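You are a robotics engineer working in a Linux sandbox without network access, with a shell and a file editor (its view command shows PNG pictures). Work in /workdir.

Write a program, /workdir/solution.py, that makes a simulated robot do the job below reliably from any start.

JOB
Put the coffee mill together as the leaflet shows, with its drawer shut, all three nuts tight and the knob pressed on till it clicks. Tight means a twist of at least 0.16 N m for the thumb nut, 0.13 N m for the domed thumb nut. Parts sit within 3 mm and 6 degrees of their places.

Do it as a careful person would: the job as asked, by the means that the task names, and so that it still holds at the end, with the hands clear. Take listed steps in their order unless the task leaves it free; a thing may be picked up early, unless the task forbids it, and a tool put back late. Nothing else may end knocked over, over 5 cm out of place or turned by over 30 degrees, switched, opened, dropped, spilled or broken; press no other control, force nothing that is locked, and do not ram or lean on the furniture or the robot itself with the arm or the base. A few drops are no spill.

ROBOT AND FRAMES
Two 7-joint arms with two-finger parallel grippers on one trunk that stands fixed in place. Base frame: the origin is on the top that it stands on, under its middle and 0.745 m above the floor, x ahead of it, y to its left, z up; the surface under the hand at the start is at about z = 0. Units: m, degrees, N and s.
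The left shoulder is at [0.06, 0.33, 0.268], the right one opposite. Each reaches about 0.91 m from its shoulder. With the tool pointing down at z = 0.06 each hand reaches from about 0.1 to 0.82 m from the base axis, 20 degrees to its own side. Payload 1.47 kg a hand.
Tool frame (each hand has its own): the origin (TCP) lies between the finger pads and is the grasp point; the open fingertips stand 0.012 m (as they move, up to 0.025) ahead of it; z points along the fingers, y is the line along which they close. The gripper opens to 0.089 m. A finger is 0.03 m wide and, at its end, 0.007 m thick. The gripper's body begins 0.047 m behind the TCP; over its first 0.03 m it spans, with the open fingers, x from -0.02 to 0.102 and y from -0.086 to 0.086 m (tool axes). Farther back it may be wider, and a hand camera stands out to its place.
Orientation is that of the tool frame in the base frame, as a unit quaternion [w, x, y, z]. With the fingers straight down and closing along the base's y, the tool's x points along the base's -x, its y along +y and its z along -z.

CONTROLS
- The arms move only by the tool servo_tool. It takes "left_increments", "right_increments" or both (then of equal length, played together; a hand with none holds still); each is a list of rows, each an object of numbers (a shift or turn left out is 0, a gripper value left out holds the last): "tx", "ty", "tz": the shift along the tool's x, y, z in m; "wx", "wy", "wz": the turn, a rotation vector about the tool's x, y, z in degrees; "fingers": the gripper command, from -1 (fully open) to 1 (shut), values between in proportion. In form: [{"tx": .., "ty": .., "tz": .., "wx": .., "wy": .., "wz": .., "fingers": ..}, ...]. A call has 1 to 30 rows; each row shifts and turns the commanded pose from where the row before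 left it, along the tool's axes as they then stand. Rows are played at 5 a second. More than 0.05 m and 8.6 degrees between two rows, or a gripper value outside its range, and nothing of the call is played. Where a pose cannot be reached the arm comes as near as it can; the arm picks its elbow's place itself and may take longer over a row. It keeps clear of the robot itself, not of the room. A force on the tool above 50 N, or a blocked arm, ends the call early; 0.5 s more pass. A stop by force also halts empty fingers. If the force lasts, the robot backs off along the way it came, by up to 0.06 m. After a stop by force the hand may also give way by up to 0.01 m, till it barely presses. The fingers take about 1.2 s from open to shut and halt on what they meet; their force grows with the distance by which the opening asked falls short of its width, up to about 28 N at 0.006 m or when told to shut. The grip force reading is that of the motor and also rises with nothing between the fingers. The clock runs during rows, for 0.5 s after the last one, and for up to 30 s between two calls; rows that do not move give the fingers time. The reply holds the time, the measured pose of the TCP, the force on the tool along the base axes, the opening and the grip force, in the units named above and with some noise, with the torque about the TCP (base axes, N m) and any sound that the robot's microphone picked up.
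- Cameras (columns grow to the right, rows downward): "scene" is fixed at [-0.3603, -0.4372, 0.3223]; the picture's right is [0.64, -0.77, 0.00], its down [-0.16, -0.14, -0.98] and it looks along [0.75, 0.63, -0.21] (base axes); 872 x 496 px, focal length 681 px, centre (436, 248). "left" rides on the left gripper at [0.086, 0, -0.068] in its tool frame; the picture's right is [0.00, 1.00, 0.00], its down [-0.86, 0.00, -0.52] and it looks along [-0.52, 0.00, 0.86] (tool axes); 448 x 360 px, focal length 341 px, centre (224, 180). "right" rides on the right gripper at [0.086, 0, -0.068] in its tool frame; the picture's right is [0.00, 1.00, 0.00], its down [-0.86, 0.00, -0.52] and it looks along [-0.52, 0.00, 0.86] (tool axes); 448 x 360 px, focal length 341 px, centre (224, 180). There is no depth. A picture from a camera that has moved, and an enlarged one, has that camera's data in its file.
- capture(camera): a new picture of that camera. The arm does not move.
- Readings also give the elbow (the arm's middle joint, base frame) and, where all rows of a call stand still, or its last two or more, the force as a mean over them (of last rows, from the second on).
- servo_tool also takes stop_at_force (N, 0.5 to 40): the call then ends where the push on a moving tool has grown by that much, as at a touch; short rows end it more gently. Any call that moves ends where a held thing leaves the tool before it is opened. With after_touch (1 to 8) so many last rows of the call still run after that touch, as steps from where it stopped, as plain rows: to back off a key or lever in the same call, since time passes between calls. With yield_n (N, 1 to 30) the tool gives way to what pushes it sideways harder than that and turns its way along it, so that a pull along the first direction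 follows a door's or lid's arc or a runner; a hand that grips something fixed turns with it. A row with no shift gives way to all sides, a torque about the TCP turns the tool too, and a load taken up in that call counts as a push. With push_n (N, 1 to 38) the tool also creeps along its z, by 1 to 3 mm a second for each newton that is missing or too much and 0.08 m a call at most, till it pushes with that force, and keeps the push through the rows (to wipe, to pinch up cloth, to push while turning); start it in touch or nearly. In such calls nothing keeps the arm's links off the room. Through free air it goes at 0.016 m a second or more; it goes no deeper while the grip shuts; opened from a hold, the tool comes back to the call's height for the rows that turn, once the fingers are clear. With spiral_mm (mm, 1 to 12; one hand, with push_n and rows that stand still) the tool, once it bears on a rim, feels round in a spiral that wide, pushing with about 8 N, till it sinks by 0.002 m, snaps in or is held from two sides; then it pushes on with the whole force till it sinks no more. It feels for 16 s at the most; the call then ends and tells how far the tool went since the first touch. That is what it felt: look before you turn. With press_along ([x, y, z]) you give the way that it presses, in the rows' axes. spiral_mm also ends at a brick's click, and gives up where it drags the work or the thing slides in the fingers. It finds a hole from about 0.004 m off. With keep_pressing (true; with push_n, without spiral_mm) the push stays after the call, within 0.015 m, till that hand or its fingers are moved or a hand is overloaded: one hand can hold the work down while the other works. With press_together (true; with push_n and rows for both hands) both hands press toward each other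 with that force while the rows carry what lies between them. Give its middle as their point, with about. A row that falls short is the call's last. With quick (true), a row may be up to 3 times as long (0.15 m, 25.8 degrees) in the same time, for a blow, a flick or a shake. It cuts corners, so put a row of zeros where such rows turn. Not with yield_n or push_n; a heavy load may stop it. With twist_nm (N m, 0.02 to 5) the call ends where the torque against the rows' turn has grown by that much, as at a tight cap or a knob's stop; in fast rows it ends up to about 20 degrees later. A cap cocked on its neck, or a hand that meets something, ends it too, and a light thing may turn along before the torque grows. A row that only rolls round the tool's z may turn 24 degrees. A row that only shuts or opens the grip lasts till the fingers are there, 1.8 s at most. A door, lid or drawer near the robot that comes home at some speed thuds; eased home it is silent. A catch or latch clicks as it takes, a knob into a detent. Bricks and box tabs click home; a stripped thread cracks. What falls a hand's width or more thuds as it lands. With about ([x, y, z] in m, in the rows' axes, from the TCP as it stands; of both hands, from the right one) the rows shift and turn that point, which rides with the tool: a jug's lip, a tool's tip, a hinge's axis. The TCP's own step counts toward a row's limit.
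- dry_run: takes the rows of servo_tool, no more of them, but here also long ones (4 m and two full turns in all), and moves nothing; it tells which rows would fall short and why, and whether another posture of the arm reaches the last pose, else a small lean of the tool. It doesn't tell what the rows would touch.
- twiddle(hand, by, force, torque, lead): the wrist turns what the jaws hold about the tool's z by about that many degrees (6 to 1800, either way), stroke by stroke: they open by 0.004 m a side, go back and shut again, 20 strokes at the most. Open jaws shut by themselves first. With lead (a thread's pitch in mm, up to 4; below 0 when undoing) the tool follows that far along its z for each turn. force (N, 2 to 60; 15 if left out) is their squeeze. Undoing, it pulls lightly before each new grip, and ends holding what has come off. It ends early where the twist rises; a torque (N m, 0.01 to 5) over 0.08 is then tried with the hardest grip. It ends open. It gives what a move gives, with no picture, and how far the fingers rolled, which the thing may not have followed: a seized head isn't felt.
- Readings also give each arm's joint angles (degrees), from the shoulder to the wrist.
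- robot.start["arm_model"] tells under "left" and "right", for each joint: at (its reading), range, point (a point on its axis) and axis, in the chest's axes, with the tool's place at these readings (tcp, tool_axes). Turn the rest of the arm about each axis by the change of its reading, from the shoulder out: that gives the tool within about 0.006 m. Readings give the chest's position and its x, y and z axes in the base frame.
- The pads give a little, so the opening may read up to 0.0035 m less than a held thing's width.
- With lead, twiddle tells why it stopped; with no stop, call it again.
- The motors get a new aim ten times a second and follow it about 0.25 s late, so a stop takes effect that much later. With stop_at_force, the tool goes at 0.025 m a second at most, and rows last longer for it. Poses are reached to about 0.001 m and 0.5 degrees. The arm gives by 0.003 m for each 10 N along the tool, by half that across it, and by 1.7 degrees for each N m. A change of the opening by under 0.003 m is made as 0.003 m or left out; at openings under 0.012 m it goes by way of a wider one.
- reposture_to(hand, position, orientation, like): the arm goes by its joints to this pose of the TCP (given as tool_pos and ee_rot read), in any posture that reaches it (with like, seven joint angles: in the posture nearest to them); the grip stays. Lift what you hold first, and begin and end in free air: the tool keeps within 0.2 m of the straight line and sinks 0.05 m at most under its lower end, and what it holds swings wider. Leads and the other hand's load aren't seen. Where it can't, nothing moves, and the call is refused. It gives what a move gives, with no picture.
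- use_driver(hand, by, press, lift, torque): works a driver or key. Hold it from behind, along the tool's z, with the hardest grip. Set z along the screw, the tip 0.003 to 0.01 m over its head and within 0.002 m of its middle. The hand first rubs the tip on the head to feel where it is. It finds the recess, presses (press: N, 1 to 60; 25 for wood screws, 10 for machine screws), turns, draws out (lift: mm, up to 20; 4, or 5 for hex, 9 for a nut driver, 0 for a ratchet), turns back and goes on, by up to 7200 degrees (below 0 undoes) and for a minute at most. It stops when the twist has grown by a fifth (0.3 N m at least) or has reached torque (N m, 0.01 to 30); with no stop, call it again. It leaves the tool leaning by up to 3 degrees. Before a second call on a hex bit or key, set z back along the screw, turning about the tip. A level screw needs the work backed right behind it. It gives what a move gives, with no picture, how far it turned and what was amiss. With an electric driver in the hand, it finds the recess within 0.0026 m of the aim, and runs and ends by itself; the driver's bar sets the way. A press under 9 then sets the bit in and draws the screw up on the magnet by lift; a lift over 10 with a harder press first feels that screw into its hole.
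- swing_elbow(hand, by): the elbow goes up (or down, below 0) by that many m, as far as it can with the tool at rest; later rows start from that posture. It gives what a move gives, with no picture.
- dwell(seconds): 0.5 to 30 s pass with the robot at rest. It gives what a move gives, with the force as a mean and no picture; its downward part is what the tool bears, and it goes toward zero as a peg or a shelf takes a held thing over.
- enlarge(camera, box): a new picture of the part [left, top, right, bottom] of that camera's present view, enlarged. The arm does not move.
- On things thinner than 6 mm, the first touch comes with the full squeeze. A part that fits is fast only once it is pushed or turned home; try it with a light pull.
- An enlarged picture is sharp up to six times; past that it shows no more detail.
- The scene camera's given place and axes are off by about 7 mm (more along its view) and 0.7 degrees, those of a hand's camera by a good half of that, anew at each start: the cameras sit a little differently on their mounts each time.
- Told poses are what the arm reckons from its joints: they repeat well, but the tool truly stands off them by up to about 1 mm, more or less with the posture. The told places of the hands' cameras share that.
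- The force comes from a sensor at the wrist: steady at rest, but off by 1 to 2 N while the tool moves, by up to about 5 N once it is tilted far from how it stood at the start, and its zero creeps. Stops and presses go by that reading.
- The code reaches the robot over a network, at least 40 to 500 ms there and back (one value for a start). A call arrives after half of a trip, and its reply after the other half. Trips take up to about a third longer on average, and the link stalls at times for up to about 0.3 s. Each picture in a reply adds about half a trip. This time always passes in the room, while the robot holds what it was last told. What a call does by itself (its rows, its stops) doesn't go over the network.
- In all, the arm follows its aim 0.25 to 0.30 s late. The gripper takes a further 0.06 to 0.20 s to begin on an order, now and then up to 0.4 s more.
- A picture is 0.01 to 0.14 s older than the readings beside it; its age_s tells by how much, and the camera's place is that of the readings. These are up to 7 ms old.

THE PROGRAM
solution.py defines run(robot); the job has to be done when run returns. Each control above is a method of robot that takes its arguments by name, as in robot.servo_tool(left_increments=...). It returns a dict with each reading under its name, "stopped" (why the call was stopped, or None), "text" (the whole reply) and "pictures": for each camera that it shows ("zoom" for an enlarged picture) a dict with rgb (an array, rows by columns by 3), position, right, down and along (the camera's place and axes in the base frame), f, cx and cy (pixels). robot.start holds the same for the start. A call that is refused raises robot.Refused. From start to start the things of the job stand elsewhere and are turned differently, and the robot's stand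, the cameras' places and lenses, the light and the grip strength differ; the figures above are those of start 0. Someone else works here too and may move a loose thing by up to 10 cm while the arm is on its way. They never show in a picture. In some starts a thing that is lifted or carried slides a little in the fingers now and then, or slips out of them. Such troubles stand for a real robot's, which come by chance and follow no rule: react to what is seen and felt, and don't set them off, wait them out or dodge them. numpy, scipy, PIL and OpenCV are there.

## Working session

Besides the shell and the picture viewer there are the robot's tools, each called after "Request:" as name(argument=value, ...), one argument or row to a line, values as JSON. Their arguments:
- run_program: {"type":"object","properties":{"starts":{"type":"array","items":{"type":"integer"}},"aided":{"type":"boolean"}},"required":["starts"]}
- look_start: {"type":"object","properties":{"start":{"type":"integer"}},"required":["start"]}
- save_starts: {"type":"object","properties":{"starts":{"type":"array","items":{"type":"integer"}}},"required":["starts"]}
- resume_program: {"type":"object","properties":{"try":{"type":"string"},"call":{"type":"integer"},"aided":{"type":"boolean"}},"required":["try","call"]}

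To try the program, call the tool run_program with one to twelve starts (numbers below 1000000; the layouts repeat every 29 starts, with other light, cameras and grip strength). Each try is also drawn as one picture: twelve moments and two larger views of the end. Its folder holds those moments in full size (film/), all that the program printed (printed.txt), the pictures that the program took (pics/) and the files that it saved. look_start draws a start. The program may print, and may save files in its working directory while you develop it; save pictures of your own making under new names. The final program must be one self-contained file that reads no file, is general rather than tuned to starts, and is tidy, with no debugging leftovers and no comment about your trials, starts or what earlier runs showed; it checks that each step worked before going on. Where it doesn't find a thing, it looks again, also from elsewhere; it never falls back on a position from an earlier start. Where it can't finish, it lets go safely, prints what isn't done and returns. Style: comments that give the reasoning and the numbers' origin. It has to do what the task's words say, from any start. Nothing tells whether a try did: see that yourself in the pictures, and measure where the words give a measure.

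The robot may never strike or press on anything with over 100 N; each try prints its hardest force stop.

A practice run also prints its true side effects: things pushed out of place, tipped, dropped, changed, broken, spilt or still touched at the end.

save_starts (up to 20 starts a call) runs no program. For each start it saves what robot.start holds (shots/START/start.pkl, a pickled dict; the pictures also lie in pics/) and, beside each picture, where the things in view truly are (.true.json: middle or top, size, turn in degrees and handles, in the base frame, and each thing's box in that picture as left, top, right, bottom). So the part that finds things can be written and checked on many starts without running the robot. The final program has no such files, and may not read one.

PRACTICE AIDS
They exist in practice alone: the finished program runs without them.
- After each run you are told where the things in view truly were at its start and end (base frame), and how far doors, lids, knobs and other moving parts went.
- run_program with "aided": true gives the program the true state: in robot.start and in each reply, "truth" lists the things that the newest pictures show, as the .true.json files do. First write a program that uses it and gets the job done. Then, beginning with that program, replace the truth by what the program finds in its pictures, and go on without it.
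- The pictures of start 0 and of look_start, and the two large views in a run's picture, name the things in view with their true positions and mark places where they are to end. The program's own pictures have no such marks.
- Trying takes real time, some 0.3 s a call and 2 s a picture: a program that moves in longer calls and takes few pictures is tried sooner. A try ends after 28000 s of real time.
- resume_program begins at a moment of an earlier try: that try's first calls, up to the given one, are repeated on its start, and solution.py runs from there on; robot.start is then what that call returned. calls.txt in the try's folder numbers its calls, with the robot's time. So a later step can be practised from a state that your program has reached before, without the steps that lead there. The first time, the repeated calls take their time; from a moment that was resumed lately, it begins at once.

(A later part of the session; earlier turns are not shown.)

```bash
cd /workdir; for r in runs/038_start* runs/039_start*; do echo == $r; grep -E "before turning|twiddle|inspect thumb" $r/trace.txt | head -14 | cut -c1-330; done | head -120
```

```text
== runs/038_start127
#690 before turning 0.77 [0.1 0.6 6.5] 0.0 [v61]
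#697 twiddle None [-0.4  1.1 -0.4] -5 35.7 [0.2 0.2 0.1] ['fingers rolled: 720.0', 'strokes: 6'] [('case', [340, 140, 71], -90.0), ('nut', [348, 85, 141], 90.0), ('nut', [536, -120, 7], -178.0), ('nut', [370, -213, 14], 3.0)] 
#699 twiddle None [-0.5  1.2 -2. ] -6 35.7 [0.1 0.5 0.1] ['fingers rolled: 720.0', 'strokes: 6'] [('case', [340, 140, 71], -90.0), ('nut', [348, 85, 139], 90.0), ('nut', [536, -120, 7], -178.0), ('nut', [370, -213, 14], 3.0)] 
#701 twiddle None [-0.2  0.5 -3.8] -135 35.7 [-0.1 -0.1  0.1] ['fingers rolled: 670.0', 'strokes: 5'] [('case', [340, 140, 71], -90.0), ('nut', [348, 85, 137], 140.0), ('nut', [536, -120, 7], -178.0), ('nut', [370, -213, 14], 3.0)] 
#712 inspect thumb nut [0.81, 0.81] [-0.8 -0.2  0.7] 0.0 [('case', [340, 140, 71], -90.0), ('nut', [348, 85, 137], 140.0), ('nut', [536, -120, 7], -178.0), ('nut', [370, -213, 14], 3.0)] [v63]
#775 before turning 0.82 [1.  0.1 5.3] 0.0 [v71]
#782 twiddle None [-0.  -0.6 -1.1] -125 35.7 [-0.2  0.2 -0.4] ['fingers rolled: 720.0', 'strokes: 5'] [('case', [340, 140, 71], -90.0), ('nut', [348, 85, 137], 140.0), ('nut', [348, 195, 141], 164.0), ('nut', [370, -213, 14], 3.0)] 
#787 twiddle None [ 0.5 -0.3 -2.6] -126 35.7 [ 0.4  0.2 -0.2] ['fingers rolled: 720.0', 'strokes: 5'] [('case', [340, 140, 71], -90.0), ('nut', [348, 85, 137], 140.0), ('nut', [348, 195, 139], 164.0), ('nut', [370, -213, 14], 3.0)] 
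#792 twiddle None [-0.2 -0.4 -5.1] -126 35.7 [0.  0.1 0.1] ['fingers rolled: 720.0', 'strokes: 5'] [('case', [340, 140, 71], -90.0), ('nut', [348, 85, 137], 140.0), ('nut', [348, 195, 137], 163.0), ('nut', [370, -213, 14], 3.0)] 
#797 twiddle the twist at the wrist rose to the torque asked for [ 0.5 -0.6 -5.3] -165 35.7 [-0.1  0.   0. ] ['fingers rolled: 26.0', 'strokes: 2'] [('case', [340, 140, 71], -90.0), ('nut', [348, 85, 137], 140.0), ('nut', [348, 195, 137], 125.0), ('nut', [370, -213, 14], 3.0)] 
#807 before turning 0.84 [ 0.8  0.5 -0. ] 0.0 [v72]
#811 twiddle the twist at the wrist rose to the torque asked for [ 0.   0.3 -0.8] 8 36.5 [ 0.1 -0.1  0.1] ['fingers rolled: 43.0', 'strokes: 2'] [('case', [340, 140, 71], -90.0), ('nut', [348, 85, 137], 103.0), ('nut', [348, 195, 137], 125.0), ('nut', [370, -213, 14], 3.0)] 
#822 inspect thumb nut [0.8, 0.8] [ 0.2 -0.   0.3] 0.0 [('case', [340, 140, 71], -90.0), ('nut', [348, 85, 137], 103.0), ('nut', [348, 195, 137], 125.0), ('nut', [370, -213, 14], 3.0)] [v74]
#835 before turning 0.83 [ 0.5 -0.6 -0.8] 0.0 [v75]
== runs/038_start129
#722 before turning 0.85 [ 0.1 -0.5  5.3] 0.0 [v67]
#729 twiddle None [ 0.4 -0.4 -2. ] -58 36.0 [ 0.2  0.1 -0.5] ['fingers rolled: 720.0', 'strokes: 5'] [('case', [321, 94, 71], -93.0), ('nut', [326, 39, 141], -169.0), ('nut', [207, -136, 11], -118.0), ('nut', [268, -149, 20], 23.0)] 
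#733 twiddle None [-0.1 -0.2 -4.6] -58 35.6 [ 0.1 -0.3 -0.5] ['fingers rolled: 720.0', 'strokes: 6'] [('case', [321, 94, 71], -93.0), ('nut', [326, 39, 139], -170.0), ('nut', [207, -136, 11], -118.0), ('nut', [268, -149, 20], 23.0)] 
#735 twiddle None [-0.5 -0.2 -5. ] -116 35.6 [ 0.1 -0.6 -1. ] ['fingers rolled: 238.0', 'strokes: 3'] [('case', [321, 94, 71], -93.0), ('nut', [326, 39, 138], -48.0), ('nut', [207, -136, 11], -118.0), ('nut', [268, -149, 20], 23.0)] 
#746 inspect thumb nut [0.84, 0.84] [-0.2 -0.2  1.2] 0.0 [('case', [321, 94, 71], -93.0), ('nut', [326, 39, 138], -48.0), ('nut', [207, -136, 11], -118.0), ('nut', [268, -149, 20], 23.0)] [v69]
#819 before turning 0.85 [-1.3  0.9  6.2] 0.0 [v77]
#826 twiddle None [-0.1 -0.4 -3. ] -1 35.6 [-0.5 -0.5  0.7] ['fingers rolled: 720.0', 'strokes: 6'] [('case', [321, 94, 71], -93.0), ('nut', [326, 39, 138], -48.0), ('nut', [331, 149, 141], -46.0), ('nut', [268, -149, 20], 23.0)] 
#831 twiddle None [ 0.2 -0.5 -5.7] -1 35.1 [ 0.1 -0.8  0.4] ['fingers rolled: 720.0', 'strokes: 6'] [('case', [321, 94, 71], -93.0), ('nut', [326, 39, 138], -48.0), ('nut', [331, 149, 139], -47.0), ('nut', [268, -149, 20], 23.0)] 
#836 twiddle None [ 0.2 -0.1 -6.9] -2 35.6 [-0.3 -0.7  0.5] ['fingers rolled: 720.0', 'strokes: 6'] [('case', [321, 94, 71], -93.0), ('nut', [326, 39, 138], -48.0), ('nut', [331, 149, 137], -47.0), ('nut', [268, -149, 20], 23.0)] 
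#841 twiddle the twist at the wrist rose to the torque asked for [ 0.  -0.1 -7.4] -94 35.6 [ 0.1 -0.7  0.6] ['fingers rolled: 84.0', 'strokes: 3'] [('case', [321, 94, 71], -93.0), ('nut', [326, 39, 138], -48.0), ('nut', [331, 149, 137], -138.0), ('nut', [268, -149, 20], 23.0)] 
#852 before turning 0.88 [1.4 1.2 1.3] 0.0 [v78]
#859 twiddle the twist at the wrist rose to the torque asked for [-0.4 -0.3 -2. ] -6 36.4 [-0.1 -0.3 -0.3] ['fingers rolled: 283.0', 'strokes: 4'] [('case', [321, 94, 71], -93.0), ('nut', [326, 39, 137], -36.0), ('nut', [331, 149, 137], -137.0), ('nut', [268, -149, 20], 23.0)] 
#870 inspect thumb nut [0.88, 0.88] [-0.2 -0.1  0.2] 0.0 [('case', [321, 94, 71], -93.0), ('nut', [326, 39, 137], -36.0), ('nut', [331, 149, 137], -137.0), ('nut', [268, -149, 20], 23.0)] [v80]
#880 before turning 0.85 [0.  0.2 0.4] 0.0 [v81]
== runs/038_start135
#794 before turning 0.89 [-0.2  0.3  6. ] 0.0 [v70]
#797 twiddle None [-0.3 -0.4 -2.4] -58 35.9 [0.2 0.5 0.1] ['fingers rolled: 720.0', 'strokes: 5'] [('case', [332, 85, 71], -92.0), ('nut', [338, 29, 141], 132.0), ('nut', [222, -90, 17], -16.0), ('nut', [308, -170, 20], -134.0)] 
#802 twiddle None [-0.2  0.2 -3.4] -58 35.9 [0.4 0.6 0. ] ['fingers rolled: 720.0', 'strokes: 6'] [('case', [332, 85, 71], -92.0), ('nut', [338, 29, 139], 132.0), ('nut', [222, -90, 17], -16.0), ('nut', [308, -170, 20], -134.0)] 
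#807 twiddle None [-0.4 -0.2 -5. ] -31 35.9 [0.7 0.7 0.4] ['fingers rolled: 513.0', 'strokes: 5'] [('case', [332, 85, 71], -92.0), ('nut', [338, 29, 138], -21.0), ('nut', [222, -90, 17], -16.0), ('nut', [308, -170, 20], -134.0)] 
#818 inspect thumb nut [0.88, 0.87] [ 0.2 -0.3  0.9] 0.0 [('case', [332, 85, 71], -92.0), ('nut', [338, 29, 138], -21.0), ('nut', [222, -90, 17], -16.0), ('nut', [308, -170, 20], -134.0)] [v72]
#912 before turning 0.86 [0.2 0.7 6. ] 0.0 [v82]
#916 twiddle None [ 0.3  0.4 -1.9] -59 35.5 [-0.3  0.   0.3] ['fingers rolled: 720.0', 'strokes: 5'] [('case', [332, 85, 71], -92.0), ('nut', [338, 29, 138], -21.0), ('nut', [342, 139, 141], -53.0), ('nut', [308, -170, 20], -134.0)] 
#921 twiddle None [ 0.8  0.2 -4.3] -60 35.5 [-0.1  0.1 -0.4] ['fingers rolled: 720.0', 'strokes: 6'] [('case', [332, 85, 71], -92.0), ('nut', [338, 29, 138], -21.0), ('nut', [342, 139, 139], -51.0), ('nut', [308, -170, 20], -134.0)] 
#926 twiddle None [ 0.6  0.2 -6.9] -61 35.5 [-0.8  0.2 -0.4] ['fingers rolled: 720.0', 'strokes: 6'] [('case', [332, 85, 71], -92.0), ('nut', [338, 29, 138], -21.0), ('nut', [342, 139, 137], -48.0), ('nut', [308, -170, 20], -134.0)] 
#931 twiddle the twist at the wrist rose to the torque asked for [ 0.5 -0.4 -8.8] -153 35.2 [-0.1  0.2 -0.4] ['fingers rolled: 83.0', 'strokes: 3'] [('case', [332, 85, 71], -92.0), ('nut', [338, 29, 138], -20.0), ('nut', [342, 139, 137], -138.0), ('nut', [308, -170, 20], -134.0)] 
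#942 before turning 0.85 [-0.  -0.4  0.9] 0.0 [v83]
#949 twiddle the twist at the wrist rose to the torque asked for [-0.4 -0.  -0.5] 24 36.5 [ 0.7  0.7 -0.4] ['fingers rolled: 149.0', 'strokes: 3'] [('case', [332, 85, 71], -92.0), ('nut', [338, 29, 137], -158.0), ('nut', [342, 139, 137], -138.0), ('nut', [308, -170, 20], -134.0)] 
#960 inspect thumb nut [0.87, 0.86] [0.  0.1 0.4] 0.0 [('case', [332, 85, 71], -92.0), ('nut', [338, 29, 137], -158.0), ('nut', [342, 139, 137], -138.0), ('nut', [308, -170, 20], -134.0)] [v85]
#970 before turning 0.86 [ 0.1  0.9 -0.5] 0.0 [v86]
== runs/038_start154
#631 before turning 0.87 [ 0.8 -1.4  6. ] 0.0 [v58]
#635 twiddle None [-0.3  0.  -1.5] -59 35.7 [-0.6 -0.3 -0.9] ['fingers rolled: 720.0', 'strokes: 5'] [('case', [340, 90, 71], -90.0), ('nut', [348, 35, 141], -90.0), ('nut', [205, -136, 9], 166.0), ('nut', [535, -196, 10], -65.0)] 
#636 twiddle None [-0.7 -0.1 -3. ] -59 35.7 [-0.6 -0.7 -0.7] ['fingers rolled: 720.0', 'strokes: 6'] [('case', [340, 90, 71], -90.0), ('nut', [348, 35, 139], -90.0), ('nut', [205, -136, 9], 166.0), ('nut', [535, -196, 10], -65.0)] 
#641 twiddle None [-0.3 -0.1 -4.7] -41 35.7 [-0.8 -0.8 -0.7] ['fingers rolled: 520.0', 'strokes: 5'] [('case', [340, 90, 71], -90.0), ('nut', [348, 35, 138], 109.0), ('nut', [205, -136, 9], 166.0), ('nut', [535, -196, 10], -65.0)] 
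#652 inspect thumb nut [0.88, 0.87] [-0.1 -0.3  0.8] 0.0 [('case', [340, 90, 71], -90.0), ('nut', [348, 35, 138], 109.0), ('nut', [205, -136, 9], 166.0), ('nut', [535, -196, 10], -65.0)] [v60]
#716 before turning 0.87 [0.3 0.9 6.1] 0.0 [v68]
#723 twiddle None [ 0.2  0.3 -1.7] -59 36.1 [-0.3 -0.3 -0.3] ['fingers rolled: 720.0', 'strokes: 5'] [('case', [340, 90, 71], -90.0), ('nut', [348, 35, 138], 109.0), ('nut', [348, 145, 141], -175.0), ('nut', [535, -196, 10], -65.0)] 
#726 twiddle None [ 0.5 -0.1 -3.7] -60 36.5 [-0.4 -0.3  0. ] ['fingers rolled: 720.0', 'strokes: 6'] [('case', [340, 90, 71], -90.0), ('nut', [348, 35, 138], 109.0), ('nut', [348, 145, 139], -168.0), ('nut', [535, -196, 10], -65.0)] 
#731 twiddle None [-0.4  0.2 -5.7] -60 35.7 [ 0.   0.1 -0.2] ['fingers rolled: 720.0', 'strokes: 6'] [('case', [340, 90, 71], -90.0), ('nut', [348, 35, 138], 109.0), ('nut', [348, 145, 137], -168.0), ('nut', [535, -196, 10], -65.0)] 
#736 twiddle the twist at the wrist rose to the torque asked for [ 0.3 -0.1 -6.3] -150 35.7 [-0.1 -0.1 -0.4] ['fingers rolled: 85.0', 'strokes: 3'] [('case', [340, 90, 71], -90.0), ('nut', [348, 35, 138], 109.0), ('nut', [348, 145, 137], 109.0), ('nut', [535, -196, 10], -65.0)] 
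#747 before turning 0.89 [-0.2 -0.3  0.3] 0.0 [v69]
#754 twiddle the twist at the wrist rose to the torque asked for [-0.3  0.1 -1.4] 32 36.5 [-0.2 -0.7 -0.7] ['fingers rolled: 123.0', 'strokes: 3'] [('case', [340, 90, 71], -90.0), ('nut', [348, 35, 137], -28.0), ('nut', [348, 145, 137], 109.0), ('nut', [535, -196, 10], -65.0)] 
#765 inspect thumb nut [0.87, 0.87] [-0.4  0.2  0.2] 0.0 [('case', [340, 90, 71], -90.0), ('nut', [348, 35, 137], -28.0), ('nut', [348, 145, 137], 109.0), ('nut', [535, -196, 10], -65.0)] [v71]
#775 before turning 0.79 [ 1.1  0.4 -0.1] 0.0 [v72]
== runs/039_start137
#699 before turning 0.88 [-0.4  0.1  6. ] 0.0 [v65]
#702 twiddle None [ 0.5 -0.  -1.8] -58 35.6 [ 0.1  1.2 -0.1] ['fingers rolled: 720.0', 'strokes: 5'] [('case', [290, 90, 71], -90.0), ('nut', [298, 35, 141], -130.0), ('nut', [153, -153, 9], -43.0), ('nut', [448, -104, 10], -152.0)] 
#707 twiddle None [ 0.1 -0.1 -4. ] -58 35.6 [ 0.   1.4 -0.4] ['fingers rolled: 720.0', 'strokes: 6'] [('case', [290, 90, 71], -90.0), ('nut', [298, 35, 139], -133.0), ('nut', [153, -153, 9], -43.0), ('nut', [448, -104, 10], -152.0)] 
#710 twiddle None [-0.2 -0.1 -5.4] -27 35.6 [ 0.   1.3 -0.2] ['fingers rolled: 509.0', 'strokes: 5'] [('case', [290, 90, 71], -90.0), ('nut', [298, 35, 138], 77.0), ('nut', [153, -153, 9], -43.0), ('nut', [448, -104, 10], -152.0)] 
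#721 inspect thumb nut [0.87, 0.87] [0.1 0.3 0.5] 0.0 [('case', [290, 90, 71], -90.0), ('nut', [298, 35, 138], 77.0), ('nut', [153, -153, 9], -43.0), ('nut', [448, -104, 10], -152.0)] [v67]
#785 before turning 0.86 [-0.  -0.4  6.5] 0.0 [v75]
#788 twiddle None [ 0.3 -0.8 -1.5] -3 35.9 [ 0.2  1.5 -0.5] ['fingers rolled: 720.0', 'strokes: 6'] [('case', [290, 90, 71], -90.0), ('nut', [298, 35, 138], 77.0), ('nut', [298, 145, 141], -55.0), ('nut', [448, -104, 10], -152.0)] 
#793 twiddle None [-0.2 -0.6 -3.7] -4 35.9 [ 0.2  1.4 -0.5] ['fingers rolled: 720.0', 'strokes: 6'] [('case', [290, 90, 71], -90.0), ('nut', [298, 35, 138], 77.0), ('nut', [298, 145, 139], -54.0), ('nut', [448, -104, 10], -152.0)] 
#798 twiddle None [ 0.2 -0.4 -5.4] -4 36.4 [ 0.2  1.2 -0.5] ['fingers rolled: 720.0', 'strokes: 6'] [('case', [290, 90, 71], -90.0), ('nut', [298, 35, 138], 77.0), ('nut', [298, 145, 137], -48.0), ('nut', [448, -104, 10], -152.0)] 
#802 twiddle the twist at the wrist rose to the torque asked for [ 0.  -0.5 -5.9] -65 35.6 [ 0.3  1.2 -0.7] ['fingers rolled: 120.0', 'strokes: 3'] [('case', [290, 90, 71], -90.0), ('nut', [298, 35, 138], 78.0), ('nut', [298, 145, 137], -131.0), ('nut', [448, -104, 10], -152.0)] 
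#816 before turning 0.82 [0.3 0.3 0.6] 0.0 [v76]
#823 twiddle the twist at the wrist rose to the torque asked for [ 0.5  0.1 -0.4] 42 35.6 [ 0.4  1.3 -0.6] ['fingers rolled: 122.0', 'strokes: 3'] [('case', [290, 90, 71], -90.0), ('nut', [298, 35, 137], -66.0), ('nut', [298, 145, 137], -131.0), ('nut', [448, -104, 10], -152.0)] 
#834 inspect thumb nut [0.84, 0.84] [-0.1  0.3  0.3] 0.0 [('case', [290, 90, 71], -90.0), ('nut', [298, 35, 137], -66.0), ('nut', [298, 145, 137], -131.0), ('nut', [448, -104, 10], -152.0)] [v78]
#843 before turning 0.86 [ 0.3 -0.  -0.1] 0.0 [v79]
== runs/039_start138
#879 before turning 0.91 [-0.7  0.   5.1] 0.0 [v81]
#886 twiddle None [ 0.3 -0.1 -2.8] -178 35.1 [1.3 0.1 0.7] ['fingers rolled: 720.0', 'strokes: 5'] [('case', [340, 190, 71], -90.0), ('nut', [320, 70, 17], 112.0), ('nut', [348, 245, 141], -149.0), ('nut', [204, -64, 10], -117.0)] 
#891 twiddle None [ 0.1 -0.  -4.6] -179 35.1 [0.9 0.6 0.8] ['fingers rolled: 720.0', 'strokes: 6'] [('case', [340, 190, 71], -90.0), ('nut', [320, 70, 17], 112.0), ('nut', [348, 245, 139], -150.0), ('nut', [204, -64, 10], -117.0)] 
#893 twiddle None [ 0.1  0.4 -5.3] 173 35.1 [0.7 0.5 1.1] ['fingers rolled: 188.0', 'strokes: 2'] [('case', [340, 190, 71], -90.0), ('nut', [320, 70, 17], 112.0), ('nut', [348, 245, 138], 21.0), ('nut', [204, -64, 10], -117.0)] 
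#904 inspect thumb nut [0.91, 0.91] [0.1 0.1 0.8] 0.1 [('case', [340, 190, 71], -90.0), ('nut', [320, 70, 17], 112.0), ('nut', [348, 245, 138], 21.0), ('nut', [204, -64, 10], -117.0)] [v83]
#1009 before turning 0.89 [0.7 0.3 6.3] 0.0 [v93]
#1015 twiddle None [ 0.4  0.4 -2.4] -58 36.0 [-0.6 -0.6 -0.7] ['fingers rolled: 720.0', 'strokes: 5'] [('case', [340, 190, 71], -90.0), ('nut', [348, 135, 141], 55.0), ('nut', [348, 245, 138], 21.0), ('nut', [204, -64, 10], -117.0)] 
#1020 twiddle None [ 0.2 -0.  -4.4] -59 36.0 [-0.3 -0.6 -0.6] ['fingers rolled: 720.0', 'strokes: 6'] [('case', [340, 190, 71], -90.0), ('nut', [348, 135, 139], 54.0), ('nut', [348, 245, 138], 21.0), ('nut', [204, -64, 10], -117.0)] 
#1021 twiddle None [ 0.3  0.1 -6.6] -60 36.0 [-0.6 -0.8 -0.9] ['fingers rolled: 720.0', 'strokes: 6'] [('case', [340, 190, 71], -90.0), ('nut', [348, 135, 137], 52.0), ('nut', [348, 245, 138], 21.0), ('nut', [204, -64, 10], -117.0)] 
#1023 twiddle the twist at the wrist rose to the torque asked for [ 0.5 -0.1 -7.1] -45 36.3 [-0.3 -0.5 -0.8] ['fingers rolled: 138.0', 'strokes: 4'] [('case', [340, 190, 71], -90.0), ('nut', [348, 135, 137], -92.0), ('nut', [348, 245, 138], 22.0), ('nut', [204, -64, 10], -117.0)] 
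#1034 before turning 0.88 [-0.3  0.4  1.6] 0.0 [v94]
#1040 twiddle the twist at the wrist rose to the torque asked for [-0.3  0.4 -1.1] -86 36.0 [1.5 0.6 1.2] ['fingers rolled: 251.0', 'strokes: 3'] [('case', [340, 190, 71], -90.0), ('nut', [348, 135, 137], -91.0), ('nut', [348, 245, 138], 122.0), ('nut', [204, -64, 10], -117.0)] 
#1051 inspect thumb nut [0.82, 0.81] [ 0.1 -0.2  0.5] 0.1 [('case', [340, 190, 71], -90.0), ('nut', [348, 135, 137], -91.0), ('nut', [348, 245, 138], 122.0), ('nut', [204, -64, 10], -117.0)] [v96]
#1061 before turning 0.88 [0.1 0.1 0. ] 0.0 [v97]
== runs/039_start139
#693 before turning 0.9 [-1.3 -0.5  5.5] 0.0 [v62]
#700 twiddle None [ 0.1 -0.7 -2.9] 120 35.2 [ 0.4  0.6 -0.1] ['fingers rolled: 720.0', 'strokes: 7'] [('case', [340, 90, 71], -90.0), ('nut', [348, 35, 141], -89.0), ('nut', [454, -181, 17], -142.0), ('nut', [523, -257, 10], -47.0)] 
#705 twiddle None [ 0.4 -0.  -5.4] -60 35.2 [ 0.4  0.7 -0.1] ['fingers rolled: 720.0', 'strokes: 5'] [('case', [340, 90, 71], -90.0), ('nut', [348, 35, 139], -89.0), ('nut', [454, -181, 17], -142.0), ('nut', [523, -257, 10], -47.0)] 
#708 twiddle None [-0.  -0.1 -5.8] -17 35.2 [0.5 0.6 0. ] ['fingers rolled: 317.0', 'strokes: 4'] [('case', [340, 90, 71], -90.0), ('nut', [348, 35, 138], -47.0), ('nut', [454, -181, 17], -142.0), ('nut', [523, -257, 10], -47.0)] 
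#719 inspect thumb nut [0.89, 0.89] [-0.2  0.   0.9] 0.1 [('case', [340, 90, 71], -90.0), ('nut', [348, 35, 138], -47.0), ('nut', [454, -181, 17], -142.0), ('nut', [523, -257, 10], -47.0)] [v64]
#784 before turning 0.85 [0.2 0.  5.8] 0.0 [v72]
#791 twiddle None [-0.1  0.3 -2.9] -59 35.6 [-0.9 -0.3  0.5] ['fingers rolled: 720.0', 'strokes: 5'] [('case', [340, 90, 71], -90.0), ('nut', [348, 35, 138], -47.0), ('nut', [348, 145, 141], -143.0), ('nut', [523, -257, 10], -47.0)] 
#796 twiddle None [ 0.1  0.2 -5.7] -59 35.6 [-1.1 -0.2  0.6] ['fingers rolled: 720.0', 'strokes: 6'] [('case', [340, 90, 71], -90.0), ('nut', [348, 35, 138], -47.0), ('nut', [348, 145, 139], -142.0), ('nut', [523, -257, 10], -47.0)] 
#798 twiddle None [-0.2  0.2 -8.2] -59 36.0 [-1.2 -0.1  0.5] ['fingers rolled: 720.0', 'strokes: 6'] [('case', [340, 90, 71], -90.0), ('nut', [348, 35, 138], -47.0), ('nut', [348, 145, 137], -137.0), ('nut', [523, -257, 10], -47.0)] 
#803 twiddle the twist at the wrist rose to the torque asked for [-0.   0.4 -8.8] 173 35.2 [-1.3 -0.3  0.6] ['fingers rolled: 83.0', 'strokes: 3'] [('case', [340, 90, 71], -90.0), ('nut', [348, 35, 138], -45.0), ('nut', [348, 145, 137], 98.0), ('nut', [523, -257, 10], -47.0)] 
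#814 before turning 0.91 [-1.  -0.4  0.6] 0.0 [v73]
#821 twiddle the twist at the wrist rose to the torque asked for [-0.1 -0.1 -2. ] -60 36.4 [0.7 0.6 0.2] ['fingers rolled: 215.0', 'strokes: 3'] [('case', [340, 90, 71], -90.0), ('nut', [348, 35, 137], 89.0), ('nut', [348, 145, 137], 98.0), ('nut', [523, -257, 10], -47.0)] 
#832 inspect thumb nut [0.85, 0.85] [-0.   0.1  0.4] 0.1 [('case', [340, 90, 71], -90.0), ('nut', [348, 35, 137], 89.0), ('nut', [348, 145, 137], 98.0), ('nut', [523, -257, 10], -47.0)] [v75]
#842 before turning 0.85 [1.2 0.3 0.1] 0.0 [v76]
== runs/039_start141
#662 before turning 0.86 [0.5 0.6 7.1] 0.0 [v62]
#669 twiddle None [-0.1 -1.  -2.2] -59 35.5 [-0.1  0.   0.1] ['fingers rolled: 720.0', 'strokes: 5'] [('case', [340, 90, 71], -90.0), ('nut', [398, -2, 12], -165.0), ('nut', [348, 35, 141], -174.0), ('nut', [318, -130, 20], 158.0)] 
#674 twiddle None [-0.2 -0.6 -5.2] -59 35.5 [-0.1  0.   0. ] ['fingers rolled: 720.0', 'strokes: 6'] [('case', [340, 90, 71], -90.0), ('nut', [398, -2, 12], -165.0), ('nut', [348, 35, 139], -176.0), ('nut', [318, -130, 20], 158.0)] 
#679 twiddle None [ 0.1 -0.8 -5.9] -60 35.5 [-0.1  0.   0.1] ['fingers rolled: 720.0', 'strokes: 6'] [('case', [340, 90, 71], -90.0), ('nut', [398, -2, 12], -165.0), ('nut', [348, 35, 137], -179.0), ('nut', [318, -130, 20], 158.0)] 
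#684 twiddle the twist at the wrist rose to the torque asked for [ 0.2 -0.7 -5.8] -135 35.5 [ 0.1  0.2 -0.1] ['fingers rolled: 62.0', 'strokes: 3'] [('case', [340, 90, 71], -90.0), ('nut', [398, -2, 12], -165.0), ('nut', [348, 35, 137], 104.0), ('nut', [318, -130, 20], 158.0)] 
#695 inspect thumb nut [0.86, 0.86] [ 0.1 -0.  -0.3] 0.0 [('case', [340, 90, 71], -90.0), ('nut', [398, -2, 12], -165.0), ('nut', [348, 35, 137], 104.0), ('nut', [318, -130, 20], 158.0)] [v64]
#803 before turning 0.83 [-0.4  0.8  4.7] 0.0 [v75]
#810 twiddle None [-0.4  0.3 -1.7] -59 36.0 [-0.5  0.2 -0.1] ['fingers rolled: 720.0', 'strokes: 5'] [('case', [340, 90, 71], -90.0), ('nut', [348, 145, 141], 0.0), ('nut', [348, 35, 137], 104.0), ('nut', [318, -130, 20], 158.0)] 
#815 twiddle None [ 0.   0.1 -3.2] -60 36.0 [-0.7  0.3 -0.4] ['fingers rolled: 720.0', 'strokes: 6'] [('case', [340, 90, 71], -90.0), ('nut', [348, 145, 139], -1.0), ('nut', [348, 35, 137], 104.0), ('nut', [318, -130, 20], 158.0)] 
#817 twiddle the twist at the wrist rose to the torque asked for [-0.1 -0.2 -4.6] -129 36.5 [-0.6  0.2 -0.2] ['fingers rolled: 598.0', 'strokes: 8'] [('case', [340, 90, 71], -90.0), ('nut', [348, 145, 137], 65.0), ('nut', [348, 35, 137], 104.0), ('nut', [318, -130, 20], 158.0)] 
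#828 before turning 0.87 [-0.6 -0.3 -0. ] 0.0 [v76]
#835 twiddle the twist at the wrist rose to the torque asked for [ 0.9  0.4 -2.1] -137 36.5 [ 0.5  0.3 -0.2] ['fingers rolled: 1.0', 'strokes: 2'] [('case', [340, 90, 71], -90.0), ('nut', [348, 145, 137], 65.0), ('nut', [348, 35, 137], 104.0), ('nut', [318, -130, 20], 158.0)] 
#846 inspect thumb nut [0.84, 0.85] [-0.2 -0.   0.2] 0.0 [('case', [340, 90, 71], -90.0), ('nut', [348, 145, 137], 65.0), ('nut', [348, 35, 137], 104.0), ('nut', [318, -130, 20], 158.0)] [v78]
#856 before turning 0.89 [-0.7  0.5 -0.1] 0.0 [v79]
```

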